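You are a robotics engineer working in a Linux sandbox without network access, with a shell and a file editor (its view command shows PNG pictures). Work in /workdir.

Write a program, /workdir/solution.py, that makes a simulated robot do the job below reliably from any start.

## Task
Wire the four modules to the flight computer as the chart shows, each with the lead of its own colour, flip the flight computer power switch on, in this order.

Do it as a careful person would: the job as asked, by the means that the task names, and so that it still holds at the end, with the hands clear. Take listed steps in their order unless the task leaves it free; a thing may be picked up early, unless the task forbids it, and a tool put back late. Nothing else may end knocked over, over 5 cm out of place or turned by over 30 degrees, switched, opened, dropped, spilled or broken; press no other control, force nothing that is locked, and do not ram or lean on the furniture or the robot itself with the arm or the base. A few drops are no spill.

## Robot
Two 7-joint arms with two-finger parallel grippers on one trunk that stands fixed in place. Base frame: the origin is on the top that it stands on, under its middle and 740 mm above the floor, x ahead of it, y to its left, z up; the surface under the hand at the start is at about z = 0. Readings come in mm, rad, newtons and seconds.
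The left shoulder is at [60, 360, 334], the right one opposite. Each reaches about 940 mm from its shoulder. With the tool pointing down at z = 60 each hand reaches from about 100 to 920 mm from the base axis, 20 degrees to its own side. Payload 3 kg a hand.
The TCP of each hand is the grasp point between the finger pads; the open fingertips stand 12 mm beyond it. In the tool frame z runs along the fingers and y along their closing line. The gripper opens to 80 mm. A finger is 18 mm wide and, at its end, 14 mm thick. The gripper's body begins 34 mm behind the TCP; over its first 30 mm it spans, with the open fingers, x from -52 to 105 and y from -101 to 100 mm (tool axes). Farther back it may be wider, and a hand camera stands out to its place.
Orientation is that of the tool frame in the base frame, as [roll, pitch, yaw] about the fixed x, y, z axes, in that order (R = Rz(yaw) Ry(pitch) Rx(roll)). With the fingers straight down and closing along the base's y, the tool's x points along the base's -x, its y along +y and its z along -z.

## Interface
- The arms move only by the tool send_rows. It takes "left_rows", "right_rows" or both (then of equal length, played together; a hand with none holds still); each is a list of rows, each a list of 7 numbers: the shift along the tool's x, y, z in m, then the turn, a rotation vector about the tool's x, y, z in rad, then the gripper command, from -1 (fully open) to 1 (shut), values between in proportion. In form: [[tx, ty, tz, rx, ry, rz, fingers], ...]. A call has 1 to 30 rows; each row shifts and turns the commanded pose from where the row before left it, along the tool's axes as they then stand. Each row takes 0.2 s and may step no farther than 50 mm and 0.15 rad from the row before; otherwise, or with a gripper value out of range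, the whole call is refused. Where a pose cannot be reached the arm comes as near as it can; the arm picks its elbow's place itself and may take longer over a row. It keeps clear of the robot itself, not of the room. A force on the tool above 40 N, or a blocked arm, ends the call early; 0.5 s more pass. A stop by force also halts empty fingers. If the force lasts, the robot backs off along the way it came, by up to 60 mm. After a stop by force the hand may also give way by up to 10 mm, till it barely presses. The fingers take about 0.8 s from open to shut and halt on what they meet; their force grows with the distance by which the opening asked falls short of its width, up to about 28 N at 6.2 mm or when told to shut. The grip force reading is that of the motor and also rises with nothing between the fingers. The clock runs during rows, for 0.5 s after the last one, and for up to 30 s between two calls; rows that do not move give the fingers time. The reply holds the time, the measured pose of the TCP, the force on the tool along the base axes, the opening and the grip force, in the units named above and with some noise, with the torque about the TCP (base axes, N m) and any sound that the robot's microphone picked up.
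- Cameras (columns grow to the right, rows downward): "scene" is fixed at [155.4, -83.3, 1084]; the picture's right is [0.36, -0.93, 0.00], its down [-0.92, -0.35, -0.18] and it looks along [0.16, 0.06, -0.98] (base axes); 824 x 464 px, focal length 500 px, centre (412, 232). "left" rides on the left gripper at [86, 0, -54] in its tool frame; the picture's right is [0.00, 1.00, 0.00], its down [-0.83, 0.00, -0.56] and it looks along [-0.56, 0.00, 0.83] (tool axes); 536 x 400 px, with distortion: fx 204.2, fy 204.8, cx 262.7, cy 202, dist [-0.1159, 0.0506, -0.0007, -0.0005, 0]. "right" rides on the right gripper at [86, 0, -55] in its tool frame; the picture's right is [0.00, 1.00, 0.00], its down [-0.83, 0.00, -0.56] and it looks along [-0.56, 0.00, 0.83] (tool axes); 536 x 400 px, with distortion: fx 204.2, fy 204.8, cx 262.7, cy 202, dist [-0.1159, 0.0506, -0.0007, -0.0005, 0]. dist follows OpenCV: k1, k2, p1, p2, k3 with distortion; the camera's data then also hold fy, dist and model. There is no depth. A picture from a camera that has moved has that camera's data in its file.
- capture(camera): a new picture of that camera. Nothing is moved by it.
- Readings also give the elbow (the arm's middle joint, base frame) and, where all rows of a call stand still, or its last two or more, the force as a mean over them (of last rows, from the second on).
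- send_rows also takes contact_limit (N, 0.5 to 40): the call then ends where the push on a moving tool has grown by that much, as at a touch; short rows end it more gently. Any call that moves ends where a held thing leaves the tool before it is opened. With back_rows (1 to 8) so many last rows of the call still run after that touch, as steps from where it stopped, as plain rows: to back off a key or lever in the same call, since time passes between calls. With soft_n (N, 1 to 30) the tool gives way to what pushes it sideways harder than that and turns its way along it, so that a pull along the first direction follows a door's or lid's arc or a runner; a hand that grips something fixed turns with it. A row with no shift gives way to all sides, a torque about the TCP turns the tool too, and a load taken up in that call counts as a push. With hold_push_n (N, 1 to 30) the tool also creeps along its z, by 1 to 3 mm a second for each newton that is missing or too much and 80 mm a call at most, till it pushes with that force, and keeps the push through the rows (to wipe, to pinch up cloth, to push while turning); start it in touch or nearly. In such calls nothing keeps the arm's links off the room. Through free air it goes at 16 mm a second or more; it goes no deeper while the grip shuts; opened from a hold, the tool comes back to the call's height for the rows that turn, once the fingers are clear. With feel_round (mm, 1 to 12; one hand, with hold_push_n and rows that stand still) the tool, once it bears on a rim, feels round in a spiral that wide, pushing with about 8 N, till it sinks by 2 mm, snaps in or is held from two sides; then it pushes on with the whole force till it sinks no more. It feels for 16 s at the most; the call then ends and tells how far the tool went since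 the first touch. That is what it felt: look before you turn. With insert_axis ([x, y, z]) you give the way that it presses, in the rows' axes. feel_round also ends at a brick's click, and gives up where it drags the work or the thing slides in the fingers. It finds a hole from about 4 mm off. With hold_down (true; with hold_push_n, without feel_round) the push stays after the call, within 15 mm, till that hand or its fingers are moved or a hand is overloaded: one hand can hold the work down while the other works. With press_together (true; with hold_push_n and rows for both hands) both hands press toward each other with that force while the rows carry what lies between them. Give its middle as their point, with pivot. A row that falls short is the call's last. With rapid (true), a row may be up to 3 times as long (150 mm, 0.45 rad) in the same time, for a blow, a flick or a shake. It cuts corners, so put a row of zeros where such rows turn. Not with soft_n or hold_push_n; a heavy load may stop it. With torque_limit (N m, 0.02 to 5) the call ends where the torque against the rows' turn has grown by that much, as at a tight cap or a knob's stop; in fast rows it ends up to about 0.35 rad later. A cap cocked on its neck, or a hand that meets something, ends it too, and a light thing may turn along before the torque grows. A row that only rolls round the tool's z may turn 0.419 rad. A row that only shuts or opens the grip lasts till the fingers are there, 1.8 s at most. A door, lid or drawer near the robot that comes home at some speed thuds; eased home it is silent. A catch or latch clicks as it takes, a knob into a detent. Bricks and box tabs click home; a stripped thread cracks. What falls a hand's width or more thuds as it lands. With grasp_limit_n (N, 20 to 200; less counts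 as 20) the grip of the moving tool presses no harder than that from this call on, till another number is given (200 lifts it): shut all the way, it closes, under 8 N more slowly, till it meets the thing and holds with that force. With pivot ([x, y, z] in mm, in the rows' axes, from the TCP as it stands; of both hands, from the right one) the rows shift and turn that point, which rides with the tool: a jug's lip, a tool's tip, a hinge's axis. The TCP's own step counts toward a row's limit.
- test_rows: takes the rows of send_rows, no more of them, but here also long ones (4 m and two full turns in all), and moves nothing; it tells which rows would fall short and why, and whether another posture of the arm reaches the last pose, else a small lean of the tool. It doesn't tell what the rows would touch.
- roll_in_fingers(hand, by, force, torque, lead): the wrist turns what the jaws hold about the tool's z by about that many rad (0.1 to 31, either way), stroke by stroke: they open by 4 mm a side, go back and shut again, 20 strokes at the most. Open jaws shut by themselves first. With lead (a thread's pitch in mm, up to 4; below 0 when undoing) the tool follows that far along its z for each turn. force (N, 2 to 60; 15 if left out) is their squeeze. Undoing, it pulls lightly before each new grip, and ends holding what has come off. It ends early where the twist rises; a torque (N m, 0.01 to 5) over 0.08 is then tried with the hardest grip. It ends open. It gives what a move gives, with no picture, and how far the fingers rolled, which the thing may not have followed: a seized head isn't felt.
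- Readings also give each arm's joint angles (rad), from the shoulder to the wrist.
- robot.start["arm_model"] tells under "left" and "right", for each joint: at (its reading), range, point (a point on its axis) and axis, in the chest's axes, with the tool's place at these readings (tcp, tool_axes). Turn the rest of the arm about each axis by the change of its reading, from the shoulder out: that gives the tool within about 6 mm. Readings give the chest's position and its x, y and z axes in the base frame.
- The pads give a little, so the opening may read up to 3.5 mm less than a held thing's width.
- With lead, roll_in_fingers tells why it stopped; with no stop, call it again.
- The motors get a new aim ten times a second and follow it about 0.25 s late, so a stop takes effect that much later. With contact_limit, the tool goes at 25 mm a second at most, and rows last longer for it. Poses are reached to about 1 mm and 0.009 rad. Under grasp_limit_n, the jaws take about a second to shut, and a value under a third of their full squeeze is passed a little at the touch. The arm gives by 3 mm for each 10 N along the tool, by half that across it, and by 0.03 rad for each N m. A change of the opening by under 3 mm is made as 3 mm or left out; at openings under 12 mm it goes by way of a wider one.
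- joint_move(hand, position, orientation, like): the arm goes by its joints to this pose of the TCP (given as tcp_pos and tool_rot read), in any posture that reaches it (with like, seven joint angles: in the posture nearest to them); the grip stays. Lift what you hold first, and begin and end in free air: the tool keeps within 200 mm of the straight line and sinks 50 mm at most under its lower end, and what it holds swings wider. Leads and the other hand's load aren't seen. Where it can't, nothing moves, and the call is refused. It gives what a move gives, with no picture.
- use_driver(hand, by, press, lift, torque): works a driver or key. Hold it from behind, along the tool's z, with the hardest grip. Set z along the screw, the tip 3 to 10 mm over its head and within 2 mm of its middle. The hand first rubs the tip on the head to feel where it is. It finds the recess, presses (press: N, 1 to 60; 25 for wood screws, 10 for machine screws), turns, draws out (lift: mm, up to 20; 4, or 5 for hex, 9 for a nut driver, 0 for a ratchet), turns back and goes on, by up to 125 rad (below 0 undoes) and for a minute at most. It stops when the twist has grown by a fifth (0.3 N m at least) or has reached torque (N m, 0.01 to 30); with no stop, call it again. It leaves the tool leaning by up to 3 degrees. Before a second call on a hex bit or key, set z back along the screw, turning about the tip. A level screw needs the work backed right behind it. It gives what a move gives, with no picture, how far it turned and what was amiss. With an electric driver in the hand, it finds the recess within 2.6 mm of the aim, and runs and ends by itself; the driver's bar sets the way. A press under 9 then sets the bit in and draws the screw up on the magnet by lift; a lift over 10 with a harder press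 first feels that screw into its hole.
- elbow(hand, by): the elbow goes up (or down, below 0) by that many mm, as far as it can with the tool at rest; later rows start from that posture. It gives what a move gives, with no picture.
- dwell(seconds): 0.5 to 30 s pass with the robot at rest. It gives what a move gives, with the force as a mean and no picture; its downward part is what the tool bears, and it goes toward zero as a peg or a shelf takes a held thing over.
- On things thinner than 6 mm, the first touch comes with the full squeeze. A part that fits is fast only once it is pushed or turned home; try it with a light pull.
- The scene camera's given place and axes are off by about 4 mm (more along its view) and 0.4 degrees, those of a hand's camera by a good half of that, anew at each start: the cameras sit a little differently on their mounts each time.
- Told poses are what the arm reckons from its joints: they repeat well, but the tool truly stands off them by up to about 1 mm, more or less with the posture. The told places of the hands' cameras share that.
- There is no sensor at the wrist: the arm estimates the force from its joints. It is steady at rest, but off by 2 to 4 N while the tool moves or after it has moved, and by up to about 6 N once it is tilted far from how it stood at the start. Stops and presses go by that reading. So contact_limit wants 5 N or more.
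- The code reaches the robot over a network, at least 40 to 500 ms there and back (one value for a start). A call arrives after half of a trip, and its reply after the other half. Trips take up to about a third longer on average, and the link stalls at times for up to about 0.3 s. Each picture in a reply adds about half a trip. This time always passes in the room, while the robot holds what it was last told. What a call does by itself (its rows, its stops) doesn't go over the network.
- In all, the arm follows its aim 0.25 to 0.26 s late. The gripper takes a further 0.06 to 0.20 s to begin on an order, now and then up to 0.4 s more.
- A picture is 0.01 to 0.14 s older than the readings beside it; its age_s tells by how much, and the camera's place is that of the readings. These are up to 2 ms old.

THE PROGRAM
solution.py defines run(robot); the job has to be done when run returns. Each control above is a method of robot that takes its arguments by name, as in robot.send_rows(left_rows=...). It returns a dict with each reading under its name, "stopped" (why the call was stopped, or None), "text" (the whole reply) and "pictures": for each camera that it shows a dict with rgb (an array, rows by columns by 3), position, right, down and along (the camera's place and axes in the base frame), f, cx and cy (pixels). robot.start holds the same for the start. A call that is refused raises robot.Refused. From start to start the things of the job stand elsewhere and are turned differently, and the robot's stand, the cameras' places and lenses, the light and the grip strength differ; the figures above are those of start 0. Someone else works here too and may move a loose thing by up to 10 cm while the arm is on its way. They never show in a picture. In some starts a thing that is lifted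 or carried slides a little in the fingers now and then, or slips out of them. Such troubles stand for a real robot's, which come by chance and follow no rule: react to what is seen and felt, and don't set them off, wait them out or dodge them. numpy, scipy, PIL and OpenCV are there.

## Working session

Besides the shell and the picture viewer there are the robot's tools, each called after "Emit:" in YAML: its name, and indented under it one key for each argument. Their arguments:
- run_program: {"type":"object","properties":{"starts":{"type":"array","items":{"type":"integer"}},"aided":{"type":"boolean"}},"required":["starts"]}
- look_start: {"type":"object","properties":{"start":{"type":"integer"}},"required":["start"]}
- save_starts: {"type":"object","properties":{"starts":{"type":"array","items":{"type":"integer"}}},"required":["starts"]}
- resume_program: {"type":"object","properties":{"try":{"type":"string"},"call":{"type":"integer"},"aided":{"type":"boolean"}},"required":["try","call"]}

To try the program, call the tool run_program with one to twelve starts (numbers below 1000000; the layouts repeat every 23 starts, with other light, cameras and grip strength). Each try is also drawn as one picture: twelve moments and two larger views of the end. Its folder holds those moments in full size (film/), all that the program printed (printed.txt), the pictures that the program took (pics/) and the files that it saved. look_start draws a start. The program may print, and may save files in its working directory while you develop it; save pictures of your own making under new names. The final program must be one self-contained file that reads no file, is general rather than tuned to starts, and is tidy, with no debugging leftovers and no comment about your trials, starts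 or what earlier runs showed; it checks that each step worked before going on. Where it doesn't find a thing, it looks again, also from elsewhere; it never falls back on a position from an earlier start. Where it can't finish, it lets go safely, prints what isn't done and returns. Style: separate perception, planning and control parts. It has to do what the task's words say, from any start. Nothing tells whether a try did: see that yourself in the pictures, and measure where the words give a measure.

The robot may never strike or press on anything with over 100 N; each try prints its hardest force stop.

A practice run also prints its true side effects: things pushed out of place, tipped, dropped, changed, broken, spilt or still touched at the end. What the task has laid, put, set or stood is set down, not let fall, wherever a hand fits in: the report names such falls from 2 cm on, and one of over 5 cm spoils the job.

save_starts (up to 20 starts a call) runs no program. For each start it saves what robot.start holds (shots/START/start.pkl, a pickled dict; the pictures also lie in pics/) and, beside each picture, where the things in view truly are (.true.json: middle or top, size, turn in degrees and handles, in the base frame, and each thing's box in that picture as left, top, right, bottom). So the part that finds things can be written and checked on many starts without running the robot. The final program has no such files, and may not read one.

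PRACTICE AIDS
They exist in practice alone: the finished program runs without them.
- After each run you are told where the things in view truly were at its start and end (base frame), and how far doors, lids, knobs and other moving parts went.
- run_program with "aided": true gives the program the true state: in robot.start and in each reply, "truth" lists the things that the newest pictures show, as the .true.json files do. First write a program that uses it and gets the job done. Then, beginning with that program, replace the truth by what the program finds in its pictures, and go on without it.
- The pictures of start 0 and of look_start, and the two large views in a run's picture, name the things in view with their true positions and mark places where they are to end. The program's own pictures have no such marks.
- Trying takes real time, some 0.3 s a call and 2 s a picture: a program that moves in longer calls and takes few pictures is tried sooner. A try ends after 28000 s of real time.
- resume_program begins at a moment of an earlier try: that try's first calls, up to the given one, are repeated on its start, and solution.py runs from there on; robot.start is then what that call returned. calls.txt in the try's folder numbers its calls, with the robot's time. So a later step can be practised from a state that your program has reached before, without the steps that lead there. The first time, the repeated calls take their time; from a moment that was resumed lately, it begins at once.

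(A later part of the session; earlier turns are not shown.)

```bash
cd /workdir && cat src/b_perception.py
```

```text
# =============================================================================================
# Perception
# =============================================================================================

# Each colour's hue and its tolerance in degrees, and its least saturation; the table counts as grey.
COLOURS = {'red': (2, 20, 0.25), 'yellow': (42, 20, 0.27), 'green': (135, 38, 0.19), 'blue': (224, 25, 0.30)}
LEVEL_AXES = np.array([[0, -1.0, 0], [-1.0, 0, 0]])         # right and down on a level face
FRONT_AXES = np.array([[0, -1.0, 0], [0, 0, -1.0]])         # right and down on a front face
CHART_AXES = np.array([[0, -1.0, 0], [-0.3, 0, -0.954]])    # right and down on the chart, which leans back


def sample(image, uv):
    """The image's values at pixel positions of any shape, 0 outside of it."""
    values = image.astype(np.result_type(image, np.float32), copy=False)
    return map_coordinates(values, [uv[..., 1], uv[..., 0]], order=1)


class View:
    """One picture of a hand camera, with the geometry to look up points of the room in it."""

    def __init__(self, picture, tool, opening):
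        self.rgb = np.asarray(picture['rgb'])[..., :3].astype(np.float32)
        self.told = Frame(picture['position'], np.transpose([picture[k] for k in ('right', 'down', 'along')]))
        self.focal = np.array([picture['f'], picture.get('fy', picture['f'])])
        self.centre = np.array([picture['cx'], picture['cy']])
        self.distortion = np.array(picture.get('dist', np.zeros(5)), float)
        self.tool, self.opening = tool, opening
        self.modules = {}           # the solid of each colour against which a plug's edge is lost
        self.adjust(np.zeros(6), np.full(3, 170.0))

    def adjust(self, mount, grey):
        """Take in the camera's error on its mount and the colour that the table has in it."""
        self.pose = self.told.nudged(mount)
        self.image = self.rgb / grey.astype(np.float32)
        self.white = self.image.min(2)
        self.tones = self.image @ np.exp(2j * np.pi * np.arange(3) / 3)     # each colour as a point of a plane
        self.hsv = cv2.cvtColor(cv2.GaussianBlur(self.image, (0, 0), 0.6), cv2.COLOR_RGB2HSV)
        self.tints = {}
        self.blocked = self.cover([self.tool(part) for part in finger_parts(self.opening)])
        edge = self.project(self.tool(PALM_EDGE))
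        self.blocked |= np.arange(len(self.rgb))[:, None] > np.interp(np.arange(self.rgb.shape[1]), *edge.T) - 4
        return self

    def project(self, points, pose=None):
        """The pixel positions of points of the room, seen from the camera's pose or from another."""
        q = (pose or self.pose).inv(points)
        depth = np.maximum(q[..., 2], 1e-3)
        x, y = np.clip(q[..., 0] / depth, -2.5, 2.5), np.clip(q[..., 1] / depth, -2.5, 2.5)
        k1, k2, p1, p2, k3 = self.distortion
        r2 = x * x + y * y
        gain = 1 + r2 * (k1 + r2 * (k2 + r2 * k3))
        xy = np.stack([x * gain + 2 * p1 * x * y + p2 * (r2 + 2 * x * x),
                       y * gain + p1 * (r2 + 2 * y * y) + 2 * p2 * x * y], -1)
        return xy * self.focal + self.centre

    def cover(self, solids, margin=1):
        """The pixels that these convex solids cover."""
        mask = np.zeros(self.rgb.shape[:2], np.uint8)
        for corners in solids:
            points = np.concatenate([corners] + [(corners[:, None] * t + corners * (1 - t)).reshape(-1, 3)
                                                 for t in (0.25, 0.5)])
            cv2.fillConvexPoly(mask, cv2.convexHull(np.round(self.project(points)).astype(np.int32)), 1)
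        return cv2.dilate(mask, np.ones((2 * margin + 1,) * 2, np.uint8)) > 0

    def sees(self, points):
        """Which of the points lie in the picture and are not behind the hand."""
        return sample(~self.blocked, self.project(points)) > 0.99

    def margin(self, uv):
        """How far these pixel positions lie inside the picture."""
        return np.minimum(uv, np.array(self.rgb.shape[1::-1]) - uv).min(-1)

    def tint(self, colour):
        """How strongly each pixel has this colour; 1 is the threshold."""
        if colour not in self.tints:
            hue, tolerance, least = COLOURS[colour]
            off = np.abs((self.hsv[..., 0] - hue + 180) % 360 - 180)
            value = self.hsv[..., 2]
            fit = np.clip((tolerance - off) / 8 + 0.5, 0, 1)
            self.tints[colour] = fit * self.hsv[..., 1] * value / (value + 0.1) / least
        return self.tints[colour]

    def patch(self, image, middle, axes, size, scale):
        """The image on a rectangle in the room, at scale pixels a millimetre."""
        i, j = (np.arange(-round(s * scale / 2), round(s * scale / 2) + 1) / scale for s in size)
        uv = self.project(middle + i[None, :, None] * axes[0] + j[:, None, None] * axes[1]).astype(np.float32)
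        return cv2.remap(image.astype(np.float32, copy=False), uv[..., 0], uv[..., 1], cv2.INTER_LINEAR)


def table_grey(view):
    """The colour of the bare table in this picture."""
    below = np.r_[view.pose.p[:2], 0]
    pixels = view.patch(view.rgb, below, LEVEL_AXES, (500, 200), 0.25).reshape(-1, 3)
    return np.median(pixels[pixels.min(1) > 30], axis=0)


# -------------------------------------------------------------------- the rig and the chart

def label_template(size, scale, offsets=(0.0,), border=2.0, ink=0.55):
    """Light labels with some print, at these offsets in a row on a darker ground."""
    half = np.array([max(offsets) + size[0] / 2, size[1] / 2]) + border
    i, j = (np.arange(-round(h * scale), round(h * scale) + 1) / scale for h in half)
    across = size[0] / 2 - np.abs(i[:, None] - np.array(offsets)).min(1)
    inside = np.minimum(across[None, :], size[1] / 2 - np.abs(j)[:, None])
    template = np.clip(inside * scale + 0.5, 0, 1) - ink * np.clip((inside - 2.0) * scale + 0.5, 0, 1)
    return cv2.GaussianBlur(template.astype(np.float32), (0, 0), max(0.4 * scale, 0.8))


def match(view, image, middle, axes, template, scale, reach):
    """Where on a plane the template fits best, within reach of middle; and how well."""
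    size = (np.array(template.shape[::-1]) - 1) / scale + 2 * np.array(reach)
    patch, template = view.patch(image, middle, axes, size, scale), template - template.mean()
    mean, square = (cv2.matchTemplate(p, np.ones_like(template), cv2.TM_CCORR) / template.size
                    for p in (patch, patch * patch))
    contrast = np.sqrt(np.maximum(square - mean * mean, 0) + 0.03 ** 2)
    scores = cv2.matchTemplate(patch, template, cv2.TM_CCORR) / (template.size * template.std() * contrast)
    j, i = np.unravel_index(scores.argmax(), scores.shape)
    if not (0 < i < scores.shape[1] - 1 and 0 < j < scores.shape[0] - 1):
        return middle, 0.0
    peak = [n + 0.5 * (a - c) / min(a - 2 * b + c, -1e-9)
            for n, (a, b, c) in ((i, scores[j, i - 1:i + 2]), (j, scores[j - 1:j + 2, i]))]
    return middle + (np.array(peak) - (np.array(scores.shape[::-1]) - 1) / 2) / scale @ axes, scores[j, i]


def find_label_row(view, near, reach, yaws, lift=0.0):
    """The computer's frame from the row of port letters on its top, and the match's score.

    lift is how much higher the row seems to be, through the camera's error."""
    template = label_template(TOP_LABEL_SIZE, 1.0, PORT_Y, border=8.0)[8:-8]
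    found = []
    for yaw in yaws:
        axes = LEVEL_AXES @ level((0, 0, 0), yaw).R.T
        place, score = match(view, view.white, np.r_[near[:2], TOP_LABEL_Z + lift], axes, template, 1.0, reach)
        found.append((level((*place[:2], 0), yaw) @ Frame((-TOP_LABEL_X, 0, 0)), score))
    return max(found, key=lambda f: f[1])


def find_computer(views):
    """The computer's frame, roughly, or None."""
    found = [find_label_row(v, v.tool.p, (400, 250), np.radians(np.arange(-30, 31, 3)), lift)
             for v in views for lift in (-6, 0, 6)]
    frame, score = max(found, key=lambda f: f[1])
    return frame if score > 0.62 else None


def find_label(view, middle, axes, size, reach, colour=None):
    """The true middle of the label that is expected here, on black or on a colour; or None."""
    corners = middle + box((-0.5, 0.5), (-0.5, 0.5), (0,))[:, :2] * size @ axes
    ray = middle - view.pose.p
    if not view.sees(corners).all() or abs(np.cross(*axes) @ ray) < 0.35 * np.linalg.norm(ray):
        return None
    image, ink = (-np.minimum(view.tint(colour) / 3, 1), 0.0) if colour else (view.white, 0.55)
    place, score = match(view, image, middle, axes, label_template(size, 4.0, ink=ink), 4.0, reach)
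    return place if score > 0.6 else None


def calibrate(views, frame, grey):
    """A camera's error on its mount and the computer's frame, from the port labels; or None."""
    labels = [((0, y, FRONT_LABEL_Z), FRONT_AXES, FRONT_LABEL_SIZE) for y in PORT_Y]
    labels += [((TOP_LABEL_X, y, TOP_LABEL_Z), LEVEL_AXES, TOP_LABEL_SIZE) for y in PORT_Y]
    spread = np.r_[3.0, 3.0, 5.0, [0.006] * 3, 50.0, 50.0, 0.6, 0.1]

    # x holds the twist of the camera on its mount, then the shift and the turn of the computer.
    def placed(x):
        return level(frame.p * (1, 1, 0) + x[6:9], frame.yaw + x[9])

    def misses(x):
        pixels = [v.project(placed(x)(point), v.told.nudged(x[:6])) - uv for v, point, uv in seen]
        return np.r_[np.ravel(pixels), 0.2 * x / spread]

    def find_row(view, x):
        return find_label_row(view.adjust(x[:6], grey), placed(x)((TOP_LABEL_X, 0, 0)), (22, 22), [placed(x).yaw])

    along_view = np.outer(np.arange(-15, 16, 2.5), np.eye(10)[2])
    x = max(along_view, key=lambda x: sum(find_row(view, x)[1] for view in views))
    for first in (True, False, False):
        seen = []
        for view in views:
            view.adjust(x[:6], grey)
            guess = find_row(view, x)[0] if first else placed(x)
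            for point, axes, size in labels[len(PORT_Y) * first:]:
                place = find_label(view, guess(point), axes @ guess.R.T, size, (4, 4))
                if place is not None:
                    seen.append((view, point, view.project(place)))
        if len({id(view) for view, _, _ in seen}) < 3:
            return None
        fit = least_squares(misses, x, loss='soft_l1', f_scale=0.3, x_scale=spread)
        x = fit.x
    note('calib', len(seen), np.median(np.abs(fit.fun[:-10])))
    return (x[:6], placed(x)) if np.median(np.abs(fit.fun[:-10])) < 0.4 else None


def find_modules(view, frame):
    """The place along the front line of each module in view, by the colour and the label of its front."""
    axes = FRONT_AXES @ frame.R.T
    reach, found = 500, {}
    for colour in COLOURS:
        front = view.patch(view.tint(colour) > 1, frame((0, 0, 16)), axes, (2 * reach, 24), 1.0).mean(0)
        filled = np.convolve(front, np.ones(61) / 61, 'same')
        y = reach - np.mean(np.flatnonzero(filled > 0.95 * filled.max())) if filled.max() > 0.6 else 0
        if abs(y) > COMPUTER[:, 1].max():
            place = find_label(view, frame((0, y, MODULE_LABEL_Z)), axes, MODULE_LABEL_SIZE, (25, 7), colour)
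            if place is not None:
                found[colour] = frame.inv(place)[1]
                note('module', colour, frame.inv(place))
    return found


def read_chart(view, frame):
    """The port of each colour, from the lines under the computer's box on the chart; or None."""
    axes = CHART_AXES @ frame.R.T

    def flat(image):
        return view.patch(image, frame(CHART_MIDDLE), axes, (640, 360), 2.0)

    value = flat(view.hsv[..., 2])
    paper = cv2.dilate(cv2.blur(flat(view.white), (5, 5)), np.ones((121, 121), np.uint8))
    coloured = np.max([flat(view.tint(colour)) for colour in COLOURS], axis=0) > 1.4
    dark = ((value < 0.55 * paper) & ~coloured).astype(np.uint8)
    _, _, stats, _ = cv2.connectedComponentsWithStats(cv2.morphologyEx(dark, cv2.MORPH_OPEN, np.ones((3, 3))))
    for left, top, width, height, area in stats[1:]:
        if not (120 < width < 460 and 1.5 < width / height < 3.5 and area > 0.5 * width * height):
            continue
        band = np.s_[top + height + round(0.03 * width):top + height + round(0.12 * width), left:left + width]
        places = {}
        for colour in COLOURS:
            line = flat(view.tint(colour))[band].sum(0) / (0.09 * width)
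            if line.max() > 0.6:
                across = np.median(np.flatnonzero(line > 0.6 * line.max())) / width
                places[colour] = (across - 0.5) / CHART_PITCH + (len(PORTS) - 1) / 2
        note('chart', {c: round(float(p), 2) for c, p in places.items()})
        ports = {colour: round(p) for colour, p in places.items() if abs(p - round(p)) < 0.35}
        if len(set(ports.values()) & set(range(len(PORTS)))) == len(COLOURS):
            return ports
    return None


# ------------------------------------------------------------------------------------ plugs

def outline(view, colour, pose, body):
    """The points of a plug's outline that show, and its normals in the picture."""
    corners = view.project(pose(body))
    hull = cv2.convexHull(corners.astype(np.float32), returnPoints=False).ravel()
    points, normals = [], []
    for a, b in zip(hull, np.roll(hull, -1)):
        side = corners[b] - corners[a]
        count = round(np.linalg.norm(body[b] - body[a]) / 2)
        if np.linalg.norm(side) > 2 and count > 1:
            normal = np.array([side[1], -side[0]]) / np.linalg.norm(side)
            points += [body[a] + (body[b] - body[a]) * (k + 0.5) / count for k in range(count)]
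            normals += [normal * np.sign(normal @ (corners[a] - corners.mean(0)))] * count
    points, normals = np.reshape(points, (-1, 3)), np.reshape(normals, (-1, 2))
    hidden = view.blocked | view.cover([pose(PLUG_BOOT)] + view.modules.get(colour, []))
    shown = sample(~hidden, view.project(pose(points))) > 0.99
    return points[shown], normals[shown]


def find_edges(view, colour, uv, normals, reach):
    """Where the colour ends, within reach of each pixel position, measured along its normal; or NaN."""
    steps = np.arange(-reach, reach + 0.01, 0.25)
    places = uv[:, None] + steps[None, :, None] * normals[:, None]

    def beside(*offsets):
        return np.mean([sample(view.tint(colour), places + offset * normals[:, None]) for offset in offsets], axis=0)

    inner, outer = beside(-1.5, -2.5), beside(2.0, 3.0)
    falls = beside(-0.4, -1.0, -1.6) - beside(0.4, 1.0, 1.6) - 0.4 * (steps / reach) ** 2
    falls = np.where((inner > 1.1) & (outer < 0.55 * inner), falls, 0)
    return np.where(falls.max(1) > 0.2, (uv * normals).sum(1) + steps[falls.argmax(1)], np.nan)


def fit_plug(views, colour, guess, spread, body=PLUG_BODY):
    """A plug's pose from its outline, and the share of the outline that agrees with it.

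    spread tells how far each of the six parts of the pose may be expected to lie from the guess."""
    spread, twist = np.array(spread, float), np.zeros(6)

    def gaps(twist):
        pose = guess.nudged(twist)
        return np.concatenate([(view.project(pose(points)) * normals).sum(1) - edges
                               for view, points, normals, edges in marks])

    def misses(twist):
        return np.r_[np.arctan(np.nan_to_num(gaps(twist)) * 2 / reach) * reach / 2, twist / spread]

    for reach in (7, 4, 2, 2):
        marks, pose = [], guess.nudged(twist)
        for view in views:
            points, normals = outline(view, colour, pose, body)
            marks.append((view, points, normals, find_edges(view, colour, view.project(pose(points)), normals, reach)))
        if np.isfinite(gaps(twist)).sum() < 5:
            return guess, 0.0
        twist = least_squares(misses, twist, x_scale=spread, max_nfev=12).x
    return guess.nudged(twist), np.mean(np.abs(np.nan_to_num(gaps(twist), nan=9)) < 1.0)


def plug_heading(view, colour, middle):
    """The heading of a plug, from its shape and from the black boot and the cable behind it."""
    yaws = np.radians(np.arange(0, 360, 6))
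    poses = [level(middle, yaw) for yaw in yaws]

    def look(image, points):
        return sample(image, view.project(np.array([pose(points) for pose in poses]))).mean(1)

    own = np.minimum(view.tint(colour), 1.5) / 1.5
    black = np.clip(1 - view.hsv[..., 2] / np.median(look(view.hsv[..., 2], [(0, 25, 0)])), 0, 1) * (1 - own)
    body = look(own, box((-11, 11), (-7, 7), (6,))) - look(own, box((-8, 0, 8), (-15, 15), (0,)))
    boot = look(black, box((-21, -18), (0,), (1,))) - 0.7 * look(black, box((-24,), (-11, 11), (1,)))
    cable = look(own, box((-28, -32), (0,), (-1,))) - look(own, box((-30,), (-8, 8), (-1,)))
    return yaws[(body + 1.5 * boot + cable).argmax()]


@dataclass
class Plug:
    """A loose plug as it was seen; its quality is the share of its outline that fits."""
    pose: Frame
    quality: float
    on_side: bool = False

    @property
    def level(self):
        """Its pose, taken as flat on the table."""
        return level((*self.pose.p[:2], PLUG_HALF[2]), self.pose.yaw)


# How far a plug's pose may be from the guess, as a twist: on the table, and in a socket.
LYING = (20, 20, 0.7, 0.03, 0.04, 0.5)
SEATED = (3, 1, 0.5, 0.03, 0.03, 0.08)


def measure_plug(views, colour, guess):
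    """The plug that lies on the table about here, flat or on its side."""
    flat = Plug(*fit_plug(views, colour, level((*guess.p[:2], PLUG_HALF[2]), guess.yaw), LYING))
    if flat.quality > 0.85:
        return flat
    upright = level((*guess.p[:2], PLUG_HALF[1]), guess.yaw)
    side = Plug(*fit_plug(views, colour, upright, LYING, PLUG_BODY[:, [0, 2, 1]]), on_side=True)
    return side if side.quality > flat.quality + 0.1 else flat


def find_seated(views, colour, seat):
    """The pose, relative to this seat, of a plug of this colour that sits there; or None."""
    views = [view for view in views if view.sees(seat(box((-30, -5), (-12, 12), (0,)))).all()]
    if not views:
        return None
    view = min(views, key=lambda view: np.linalg.norm(view.pose.p - seat.p))
    pose, quality = fit_plug([view], colour, seat, SEATED)
    note('sits', colour, seat.p.round(), seat.inv(pose.p), np.degrees((seat.inv @ pose).yaw), quality)
    return seat.inv @ pose if quality > 0.25 and np.linalg.norm(pose.p - seat.p) < 4.2 else None


def find_skew(view, seat):
    """How far a plug is turned in the mouth of its socket, from the place of its black boot as seen from behind."""
    along, across = np.array([-22, -20, -18]), np.linspace(-9, 9, 73)
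    value = sample(view.hsv[..., 2], view.project(seat(box(along, across, (0,))))).reshape(len(along), -1).mean(0)
    ground = min(value[across < -4].max(), value[across > 4].max())
    dark = np.maximum((ground + value.min()) / 2 - value, 0) + 1e-9
    return np.average(across, weights=dark) / (along.mean() - PLUG_HALF[0])


# ------------------------------------------------------------------------------------ leads

CABLE_STEP = 5.0                # between the points of a traced cable
KNOTS, HALF_KNOTS = 21, 11      # how many points stand for a lead in planning, and for half of it


def follow(worth, starts, goal=None, width=250):
    """The smooth curve, a cable long at most, that gathers the most worth from one of the starts (x, y, heading).

    It is a beam search that keeps so many curves at each step; one that ends near the goal is preferred."""
    turns = np.linspace(-0.4, 0.4, 9)
    paths, headings, totals = starts[:, None, :2], starts[:, 2], np.zeros(len(starts))
    best, most = paths[0], 0.0
    for _ in range(round(CABLE_LENGTH / CABLE_STEP) + 3):
        parent = np.repeat(np.arange(len(paths)), len(turns))
        angles = (headings[:, None] + turns).ravel()
        points = paths[parent, -1] + CABLE_STEP * direction(angles)
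        gains = worth(points)
        fresh = np.linalg.norm(paths[:, :-4] - paths[:, -1:], axis=-1).min(1, initial=np.inf) > 3.5
        gains = np.where(fresh[parent], gains, np.minimum(gains, -0.1))
        total = totals[parent] + gains - 3 * (angles - headings[parent]) ** 2
        order = np.argsort(-total)
        cell = np.round(points / 2) @ (1e6, 1e3) + np.round(wrap(angles) / 0.2)
        kept = order[np.sort(np.unique(cell[order], return_index=True)[1])[:width]]
        paths = np.concatenate([paths[parent[kept]], points[kept, None]], 1)
        headings, totals = angles[kept], total[kept]
        bonus = 0 if goal is None else np.maximum(8 - np.linalg.norm(paths[:, -1] - goal, axis=1) / 4, 0)
        merit = totals + bonus
        if merit.max() > most:
            best, most = paths[merit.argmax()], merit.max()
    return best


@dataclass
class Lead:
    """What shows of a lead, from one end to the other."""
    cable: np.ndarray
    plugs: list             # the loose plug at either end, or None
    tones: np.ndarray       # the colours that show round each point of the cable
    whole: bool

    def reversed(self):
        """The same lead, from its other end."""
        return Lead(self.cable[::-1], self.plugs[::-1], self.tones[::-1], self.whole)

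    @property
    def head(self):
        """Where the plug at its start is, or must be if it is hidden."""
        if self.plugs[0]:
            return self.plugs[0].pose.p[:2]
        outward = self.cable[0] - self.cable[3]
        return self.cable[0] + 30 * outward / np.linalg.norm(outward)

    @property
    def line(self):
        """The cable, with four more points through the plug at either end."""
        first, last = (np.linspace(2 * lead.head - lead.cable[0], lead.cable[0], 5)[:-1]
                       for lead in (self, self.reversed()))
        return np.r_[first, self.cable, last[::-1]]

    @property
    def knots(self):
        """A few evenly spaced points from the middle of one plug to that of the other."""
        line = self.line[2:-2]
        way = np.r_[0, np.cumsum(np.linalg.norm(np.diff(line, axis=0), axis=1))]
        return np.transpose([np.interp(np.linspace(0, way[-1], KNOTS), way, values) for values in line.T])

    def lies_under(self, other):
        """At which points of its cable this lead passes under the other: there the other's colour shows."""
        shares = ((self.tones - self.tones.mean()) / (other.tones.mean() - self.tones.mean())).real
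        return (cdist(self.cable, other.line).min(1) < 6) & (shares.max(1) > 0.6)

    def underpasses(self, other):
        """How often this lead passes under the other from that one's left, less how often from its right."""
        gaps, total = cdist(self.cable, other.line), 0
        nearest = gaps.argmin(1)
        lefts = np.gradient(other.line, axis=0)[nearest, ::-1] * (-1, 1)
        sides = np.pad(np.sign(((self.cable - other.line[nearest]) * lefts).sum(1)), 1, 'edge')
        layers = self.lies_under(other).astype(int) - np.pad(other.lies_under(self), 4)[nearest]
        for touch, in find_objects(label(gaps.min(1) < 8)[0]):
            before, after = sides[touch.start], sides[touch.stop + 1]
            passes = [layer for layer, _ in itertools.groupby(filter(None, layers[touch]))]
            if len(passes) % 2 != (before != after):
                passes = passes[:-1]
            total += sum(before * (-1) ** k for k, layer in enumerate(passes) if layer > 0)
        return total


class TableMap:
    """The table from above, each place taken from the view that shows it best."""
    CELL = 1.5

    def __init__(self, views, solids, x_range, y_range):
        self.views = views
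        self.corner = np.array([x_range[0], y_range[0]], float)
        x, y = np.meshgrid(np.arange(*x_range, self.CELL), np.arange(*y_range, self.CELL), indexing='ij')
        ground = np.stack([x, y, np.full_like(x, 4.0)], -1)
        self.tints = {colour: np.zeros(x.shape, np.float32) for colour in COLOURS}
        self.tones, self.source, least = np.zeros(x.shape, complex), np.full(x.shape, -1), np.full(x.shape, np.inf)
        for index, view in enumerate(views):
            uv, ray = view.project(ground), ground - view.pose.p
            cost = (ray ** 2).sum(-1) / np.abs(ray[..., 2]) * np.interp(view.margin(uv), (20, 50), (3, 1))
            better = (sample(~(view.blocked | view.cover(solids, 2)), uv) > 0.99) & (cost < least)
            self.source[better], least[better] = index, cost[better]
            self.tones[better] = sample(view.tones, uv[better])
            for colour in COLOURS:
                self.tints[colour][better] = sample(view.tint(colour), uv[better])
        self.masks = {colour: tint > 1 for colour, tint in self.tints.items()}
        disc = cv2.getStructuringElement(cv2.MORPH_ELLIPSE, (7, 7))
        self.thick = {colour: cv2.morphologyEx(mask.astype(np.uint8), cv2.MORPH_OPEN, disc)
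                      for colour, mask in self.masks.items()}

    def cells(self, points):
        """Pixel positions in the map's arrays."""
        return ((np.asarray(points)[..., :2] - self.corner) / self.CELL)[..., ::-1]

    def places(self, mask):
        """The points of the table under the mask."""
        return np.argwhere(mask) * self.CELL + self.corner

    def distance_to(self, mask):
        """A function that tells how far points are from the nearest cell of the mask."""
        distances = distance_transform_edt(~mask) * self.CELL if mask.any() else np.full(mask.shape, 1e3)
        return lambda points: sample(distances, self.cells(points))

    def other_plugs(self, colour, place):
        """The mask of all plugs but the one of this colour that lies here."""
        blobs = label(self.thick[colour])[0]
        here = blobs[blobs > 0][np.linalg.norm(self.places(blobs > 0) - place[:2], axis=1) < 15]
        return np.any([self.thick[c] for c in COLOURS if c != colour], axis=0) | ~np.isin(blobs, np.r_[0, here])

    def plugs(self, colour):
        """The plugs of this colour that lie in the open."""
        count, blobs, stats, middles = cv2.connectedComponentsWithStats(self.thick[colour])
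        found = []
        for k in range(1, count):
            if 250 < stats[k, cv2.CC_STAT_AREA] * self.CELL ** 2 < 1500:
                middle = np.r_[middles[k][::-1] * self.CELL + self.corner, PLUG_HALF[2]]
                view = self.views[np.bincount(self.source[blobs == k]).argmax()]
                middle += (view.pose.p - middle) * (1, 1, 0) * 3 / view.pose.p[2]
                found.append(measure_plug([view], colour, level(middle, plug_heading(view, colour, middle))))
        return sorted((plug for plug in found if plug.quality > 0.5), key=lambda plug: -plug.quality)

    def lead(self, colour, seats):
        """The lead of this colour, beginning at the poses of those of its plugs that are home; or None."""
        plugs = self.plugs(colour)[:2 - len(seats)]
        ends = seats + [plug.pose for plug in plugs]
        tint = cv2.GaussianBlur(self.tints[colour], (0, 0), 0.8) * (1 - cv2.dilate(self.thick[colour], np.ones((3, 3))))
        hidden = (self.source < 0) | np.any([mask for c, mask in self.masks.items() if c != colour], axis=0)
        image = np.maximum(np.tanh(tint) - 0.4, np.where(hidden, -0.1, -0.4))

        def worth(points):
            return sample(image + 0.4, self.cells(points)) - 0.4

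        if ends:
            reach = 16 if seats else 4
            places = ends[0](box((BOOT_END,), np.linspace(-reach, reach, 17), (0,)))
            starts = [(*place[:2], ends[0].yaw + np.pi + turn) for place in places for turn in (-0.4, 0, 0.4)]
        else:
            starts = self.loose_end(worth, cv2.GaussianBlur(tint, (0, 0), 8) * (tint > 1))
        cable = follow(worth, np.array(starts), ends[1]((BOOT_END, 0, 0))[:2] if len(ends) == 2 else None)
        if len(cable) < 16:
            return None
        if len(ends) == 2 and np.linalg.norm(cable[-1] - ends[1].p[:2]) > 50:
            plugs = plugs[:max(1 - len(seats), 0)]
        cable[1:-1] = (cable[:-2] + cable[1:-1] + cable[2:]) / 3
        fine = cable[:, None] + np.linspace(-0.4, 0.4, 5)[:, None] * np.gradient(cable, axis=0)[:, None]
        whole = CABLE_STEP * (sample(self.source >= 0, self.cells(cable)) > 0.5).sum() > 0.93 * CABLE_LENGTH
        plugs = ([None] * len(seats) + plugs + [None, None])[:2]
        return Lead(cable, plugs, sample(self.tones, self.cells(fine)), whole)

    def loose_end(self, worth, strength):
        """Where and which way to begin on a cable with no plug in sight: the end that its plainest part leads to."""
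        place = self.places(strength == strength.max())[0]
        path = follow(worth, np.array([(*place, angle) for angle in np.arange(0, 2 * np.pi, 0.2)]))
        return [(*path[-1], np.arctan2(*(path[max(len(path) - 3, 0)] - path[-1])[::-1]))]


# ------------------------------------------------------------------------------- the switch

def find_switch(views, frame):
    """The middle of the switch's cap in the rig's frame, or None: what is red in all views, over the computer."""
    grid = np.stack(np.meshgrid(np.arange(15, 85.0), np.arange(-100, 100.0), np.arange(58, 92.0)), -1).reshape(-1, 3)
    for view in views:
        grid = grid[sample(view.tint('red'), view.project(frame(grid))) > 1.5]
    return grid.mean(0) if 300 < len(grid) < 9000 else None
```

```bash
cd /workdir && head -330 src/d_planning.py
```

```text
# =============================================================================================
# Planning
#
# Each possible move gets a cost: about 0 for a plug that goes straight into its socket, more for
# a detour, a cramped place or a strained arm, and less by the mess that the move clears away.
# =============================================================================================

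CARRY_Z = 58.0          # the hand's height with a plug: over the leads, yet a short way to fall
CARRY_LEAN = -0.2       # so the camera sees the held plug against the table
STAND_OFF = 100.0       # how far before the rig a plug is carried
CLEARANCE = 4.0         # the least gap between the hand and the rig
CAUGHT_DEPTH = -15.0    # a plug that lies deeper reaches in between the modules

PINCH_OPENING = 18.0
PINCH_PLAY = 4.0        # how far from the middle of the fingers the cable may lie
PINCH_RELEASE = 45.0    # a bent cable stays wedged between fingers that open less
PINCH_Z = FINGERTIP + 1.2
DRAG_Z = 34.0

SET_DOWN_COST, DRAG_COST, RAKE_COST = 100.0, 170.0, 550.0
REPEAT_COST = 350.0     # for each time that the same move was made before
BARRED = 1000.0
WORTH_CLEARING = 70.0   # the least gain for which a lead is laid aside
WEARINESS = 25.0        # what that grows by with each move of the lead
MOST_CLEARING = 10      # after so many moves, a lead is left as it lies until its turn


# ------------------------------------------------------------------------- the rig as found

@dataclass
class Socket:
    """A socket on a module or on the computer, and the colour of the lead that belongs in it."""
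    name: str
    colour: str
    y: float
    on_module: bool
    filled: bool = False

    @property
    def seat(self):
        """The pose, in the rig's frame, of a plug that is home."""
        return Frame((-PLUG_HALF[0], self.y, SOCKET_Z))


def filled_box(corners, step):
    """Points on the faces of the box round these corners."""
    low, high = corners.min(0), corners.max(0)
    points = box(*[np.linspace(a, b, int((b - a) / step) + 2) for a, b in zip(low, high)])
    return points[(np.isclose(points, low) | np.isclose(points, high)).any(1)]


@lru_cache
def hand_points(opening):
    """Points all over the hand, in the tool frame."""
    fingers = finger_parts(opening)
    return np.concatenate([filled_box(part, 10) for part in [PALM] + HAND_FITTINGS]
                          + [filled_box(tip, 5) for tip in fingers[:2]] + fingers)


@dataclass
class Rig:
    """The computer and the modules, which are fixed along one front line."""
    frame: Frame
    sockets: list

    def pair(self, colour):
        """The two sockets of this colour, the right one first."""
        return sorted((socket for socket in self.sockets if socket.colour == colour), key=lambda socket: socket.y)

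    def seats(self, colour):
        """The poses of the plugs of this colour that are home."""
        return [self.frame @ socket.seat for socket in self.pair(colour) if socket.filled]

    def tails(self, colour):
        """Where the cable leaves each of them."""
        return [seat((BOOT_END, 0, 0))[:2] for seat in self.seats(colour)]

    def urgency(self, colour):
        """Taut leads go first: they end close to the rig, out of the way.  Then one that is begun."""
        return round(np.ptp([socket.y for socket in self.pair(colour)]) / 25), len(self.seats(colour))

    def unwired(self):
        """The colours still to be wired, in their order."""
        return sorted((colour for colour in COLOURS if len(self.seats(colour)) < 2), key=self.urgency, reverse=True)

    def depth(self, point):
        """How far a point lies beyond the rig's front line."""
        return self.frame.inv((*point[:2], 0))[0]

    def boxes(self):
        """The solids of the rig and of the plugs that are home, in the rig's frame."""
        parts = [COMPUTER] + COMPUTER_TOP
        for socket in self.sockets:
            if socket.on_module:
                parts += [part + (0, socket.y, 0) for part in (MODULE, MODULE_TOP[socket.colour])]
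            if socket.filled:
                parts.append(socket.seat(box(*np.outer(PLUG_HALF, (-1, 1)))))
        return parts

    def solids(self):
        """The same in the base frame."""
        return [self.frame(part) for part in self.boxes()]

    def modules(self):
        """The solid of each colour's module."""
        return {s.colour: [self.frame(MODULE + (0, s.y, 0))] for s in self.sockets if s.on_module}

    def clears(self, tools, opening, gap=CLEARANCE):
        """Does the hand keep clear of the rig at all of these poses?"""
        points = self.frame.inv(np.concatenate([tool(hand_points(opening)) for tool in tools]))
        points = points[points[:, 0] > -2 * PLUG_HALF[0] - gap]
        beyond = [np.maximum(part.min(0) - points, points - part.max(0)) for part in self.boxes()]
        return bool((np.linalg.norm(np.maximum(beyond, 0), axis=-1) > gap).all())


# -------------------------------------------------------------------- reach, paths and grips

def strain(sign, tools):
    """The cost of leaving the easy reach of the left (1) or right (-1) arm on the way through these poses."""
    wrists = np.array([tool((0, 0, -WRIST_BEHIND)) for tool in tools]) - SHOULDER * (1, sign, 1)
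    wrists = np.concatenate([wrists[:1], *np.linspace(wrists[:-1], wrists[1:], 8)])
    reach = np.hypot(np.hypot(wrists[:, 0], wrists[:, 1]) - WRIST_INWARD, wrists[:, 2])
    to_base = min(np.linalg.norm(tool.p[:2] - SHOULDER[:2] * (1, -sign)) for tool in tools)
    excess = max(EASY_REACH[0] - reach.min(), reach.max() - EASY_REACH[1], BASE_ROOM - to_base, 0)
    return 1.5 * excess + 10 * max(excess - 33, 0) + 0.05 * max(-sign * tools[-1].p[1], 0)


def least_strain(tools):
    """The strain for the arm that these poses suit better."""
    return min(strain(sign, tools) for sign in (1, -1))


def remoteness(points):
    """How far points of the table lie outside of the rings in which the arms work with ease."""
    spans = np.linalg.norm(points[..., None, :] - SHOULDER[:2] * ((1, 1), (1, -1)), axis=-1)
    return np.maximum(np.abs(spans - 510) - 190, BASE_ROOM + 20 - spans[..., ::-1]).clip(0).min(-1)


def approach(tool):
    """The way down to a low tool pose.  It begins far enough out for the arm to pass its own shoulder."""
    x, y = tool.p[:2]
    return [hand((max(x, 400), y, 160), tool.yaw), hand((x, y, 75), tool.yaw, CARRY_LEAN / 2)]


def lift_path(rig, tool):
    """The way of the hand up from a plug that it has taken, and back from the rig."""
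    lifted = tool.at_height(CARRY_Z)
    back = lifted.shifted(rig.frame.R[:, 0] * min(-STAND_OFF - rig.depth(tool.p), 0))
    return [lifted, hand(back.p, tool.yaw, CARRY_LEAN)]


def carry_path(rig, tool, y):
    """The way on to the place before the rig at y.  A long one tows the other plug, so it skirts the wired leads."""
    start = rig.frame.inv(tool.p)[1]
    places = [(-STAND_OFF, y)]
    if abs(y - start) > 330 and any(s.filled and (s.y - y) * (s.y - start) < 0 for s in rig.sockets):
        places.insert(0, (-2 * STAND_OFF, 0.4 * start + 0.6 * y))
    return lift_path(rig, tool) + [rig.frame @ hand((*place, CARRY_Z), lean=CARRY_LEAN) for place in places]


def push_path(rig, socket, grip):
    """The way of the hand as it pushes a plug into this socket."""
    return [rig.frame @ socket.seat.shifted((x, 0, 0)) @ grip.tool for x in (-25, 0)]


@dataclass
class Grip:
    """A way to hold a plug."""
    back: float         # the pads' middle lies so far behind the plug's
    floor: float        # the fingertips stay so far above the plug's underside
    opening: float      # for coming and going
    widths: tuple       # what the opening reads when the hold is right
    play: tuple         # how far the held plug may be from where it is meant, as a twist
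    lean: float = 0.0

    @property
    def tool(self):
        """The tool's pose in the plug's frame."""
        above_tips = FINGERTIP * np.cos(self.lean) + FINGER_HALF_WIDTH * abs(np.sin(self.lean))
        x = -self.back - (above_tips - 4) * np.tan(self.lean)
        return hand((x, 0, self.floor + above_tips - PLUG_HALF[2]), lean=self.lean)


BY_BODY = Grip(8.0, 5.2, 31.0, (17.5, 20.3), (2.0, 0.3, 0.8, 0.005, 0.012, 0.01))
BY_BOOT = Grip(24.3, 2.8, 17.0, (3.8, 7.6), (2.0, 0.6, 0.6, 0.02, 0.02, 0.04))
TILTED_WIDTHS = (17.5, 21.8)        # a plug that is only to be set down may be held a little tilted


def body_grips(*leans):
    """The grip by the body, with the hand at each of these leans."""
    return [replace(BY_BODY, lean=lean) for lean in leans]


def grips_for(rig, socket):
    """The grips with which a plug goes into this socket; by its boot where a neighbour leaves no room."""
    rig = replace(rig, sockets=[replace(s, filled=s.filled and s is not socket) for s in rig.sockets])
    pushed = rig.frame @ socket.seat.shifted((2, 0, 0))
    return [grip for grip in body_grips(0, 0.14, 0.28) if rig.clears([pushed @ grip.tool], grip.opening)] or [BY_BOOT]


class Room:
    """The free room on the table, for the plug of this colour that lies at this place."""

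    def __init__(self, table, rig, colour, place):
        self.rig, self.colour = rig, colour
        self.to_cables = table.distance_to(np.any([table.tints[c] > 0.85 for c in COLOURS if c != colour], axis=0))
        self.to_plugs = table.distance_to(table.other_plugs(colour, place))

    @staticmethod
    def footprint(tool, opening):
        """Points of the table that the fingers stand on or sweep as they close."""
        reach = opening / 2 + FINGER_THICKNESS
        return tool(box(np.linspace(-9, 9, 5), np.linspace(-reach, reach, 15), (FINGERTIP,)))

    def suits(self, pose, grip):
        """Can a plug that lies here be taken with this grip?"""
        tool = pose @ grip.tool
        fingers = self.footprint(tool, grip.opening)
        return (self.to_plugs(fingers).min() > 2
                and self.to_cables(pose(box((-12, -6, 0, 6, 12), (-6, 0, 6), (0,)))).min() > 2
                and (grip.floor > 2 * CABLE_RADIUS or self.to_cables(fingers).min() > 1.5)
                and self.rig.clears([tool, approach(tool)[-1]], grip.opening))

    def takes(self, lead, grips):
        """Those of the grips with which the first plug of the lead can be taken."""
        plug = lead.plugs[0]
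        return [grip for grip in grips if plug and not plug.on_side and self.suits(plug.level, grip)]

    def crowding(self, pose):
        """The cost of a plug's lying here: 0 with room all round."""
        tool = pose @ BY_BODY.tool
        points = np.r_[self.footprint(tool, BY_BODY.opening), pose(box((-30, 22), (-8, 8), (0,)))]
        palm = self.rig.frame.inv(tool(PALM))[:, 0].max()
        return (3 * max(12 - self.to_cables(points).min(), 0) + 4 * max(18 - self.to_plugs(points).min(), 0)
                + 4 * max(palm + 22, 0))

    def within_tether(self, point, used=0.0):
        """Does the cable, less a used length, reach this point from the plug that is home?"""
        return all(np.linalg.norm(point[:2] - tail) < CABLE_LENGTH - used for tail in self.rig.tails(self.colour))

    def side(self, socket):
        """The direction from the lead's other socket to this one."""
        return self.rig.frame.R[:2, 1] * (1 if socket is self.rig.pair(self.colour)[1] else -1)

    def overtaking(self, lead, socket, point):
        """How far the start of the lead, brought to this point, has passed its other end: that twists it."""
        return np.maximum(50 - (point[..., :2] - lead.cable[-1]) @ self.side(socket), 0)

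    def unfitness(self, spot, grip):
        """The cost of setting a plug down here.  Its cable turns it, so it has to suit at nearby headings too."""
        misfits = sum(not self.suits(spot @ level((0, 0, 0), yaw), grip) for yaw in (-0.5, 0, 0.5))
        return self.crowding(spot) + 40 * misfits

    def spot(self, socket, used):
        """A free place near this socket to set a plug down, from where an arm can put it in; not a used one."""
        frame, grip = self.rig.frame, grips_for(self.rig, socket)[0]
        there = {sign: strain(sign, push_path(self.rig, socket, grip)) for sign in (1, -1)}
        spots = [frame @ Frame((x, socket.y + y, PLUG_HALF[2]))
                 for x in np.arange(-236, -65, 14) for y in np.arange(-252, 253, 14)]

        def cost(spot):
            tools = [spot @ grip.tool, approach(spot @ grip.tool)[-1]]
            return (0.25 * np.linalg.norm(spot.p - frame((-90, socket.y, 0)))
                    + min(strain(sign, tools) + there[sign] for sign in there)
                    + BARRED * (not self.within_tether(spot.p, 50))
                    + 80 * sum(np.linalg.norm(spot.p - old.p) < 30 for old in used))

        best = sorted(spots, key=lambda spot: cost(spot) + self.crowding(spot))[:60]
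        return min(best, key=lambda spot: cost(spot) + self.unfitness(spot, grip))


# ------------------------------------------------------------- how leads move, and tangle

def predict(knots, held, shifts, turns, anchored=False):
    """How a lead comes to lie when the link after the held knot is moved by each shift and turn, and let go.

    The lead is taken as a chain with springy joints that slides with dry friction; points are complex numbers."""
    start = knots @ (1, 1j) * np.ones((len(shifts), 1))
    count = start.shape[1]
    follows, bends = np.tril(np.ones((count, count - 1)), -1), np.diff(np.eye(count + 1)[2:], axis=0)
    springs, friction = 3000 * bends.T @ bends, np.r_[12, np.ones(count - 2), 12]
    state, points, links = np.zeros((len(start), count + 1)), start, np.diff(start)
    for share in (*np.linspace(0.1, 1, 10), None):
        aims, fixed = points.copy(), [-2, -1] * anchored
        if share:
            aims[:, held] = start[:, held] + share * shifts @ (1, 1j)
            aims[:, held + 1] = aims[:, held] + np.diff(start)[:, held] * np.exp(1j * share * turns)
            fixed += [held, held + 1]
        for _ in range(3):
            weights = friction / (np.abs(points - aims) + 3)
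            weights[:, fixed] = 100
            slopes = np.concatenate([np.broadcast_to((1, 1j), (*start.shape, 2)), 1j * links[:, None] * follows], -1)
            weighted = slopes.conj().swapaxes(1, 2) * weights[:, None]
            forces = (weighted @ (points - aims)[..., None]).real + springs @ state[..., None]
            state -= np.linalg.solve((weighted @ slopes).real + springs, forces)[..., 0]
            links = np.diff(start) * np.exp(1j * state[:, 2:])
            points = start[:, :1] + state[:, :1] + 1j * state[:, 1:2] + links @ follows.T
    return np.stack([points.real, points.imag], -1)


def crossings(lines, other):
    """Where the links of each line cross those of the other one: 1 from its left, -1 from its right."""
    def straddles(a, b):
        normals = np.diff(a, axis=-2)[..., ::-1] * (1, -1)
        sides = normals @ np.swapaxes(b, -1, -2) > (normals * a[..., :-1, :]).sum(-1, keepdims=True)
        return np.diff(sides.astype(np.int8))

    return np.abs(straddles(lines, other)) * np.swapaxes(straddles(other, lines), -1, -2)


def outside(hull, points):
    """About how far points lie outside of a convex hull; below 0 within it."""
    return (points @ hull.equations[:, :2].T + hull.equations[:, 2]).max(-1)


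def pairings(rig, lead, colour):
    """The lead as seen from each loose end, with that end's socket.

    The ends are shared out so that, turned toward the rig, they leave a plain bow between them and no loop."""
    if rig.seats(colour):
        return [(lead.reversed(), socket) for socket in rig.pair(colour) if not socket.filled]
    knots = lead.knots
    turns = wrap(rig.frame.yaw - heading(np.array([knots, knots[::-1]])))
    leftward = wrap(np.diff(np.angle(np.diff(knots @ (1, 1j))))).sum() + turns[1] - turns[0]
    if not lead.whole or np.triu(crossings(knots, knots), 2).any():
        leftward = (knots[1] - knots[-2]) @ rig.frame.R[:2, 1]
    return list(zip((lead.reversed(), lead) if leftward > 0 else (lead, lead.reversed()), rig.pair(colour)))
```

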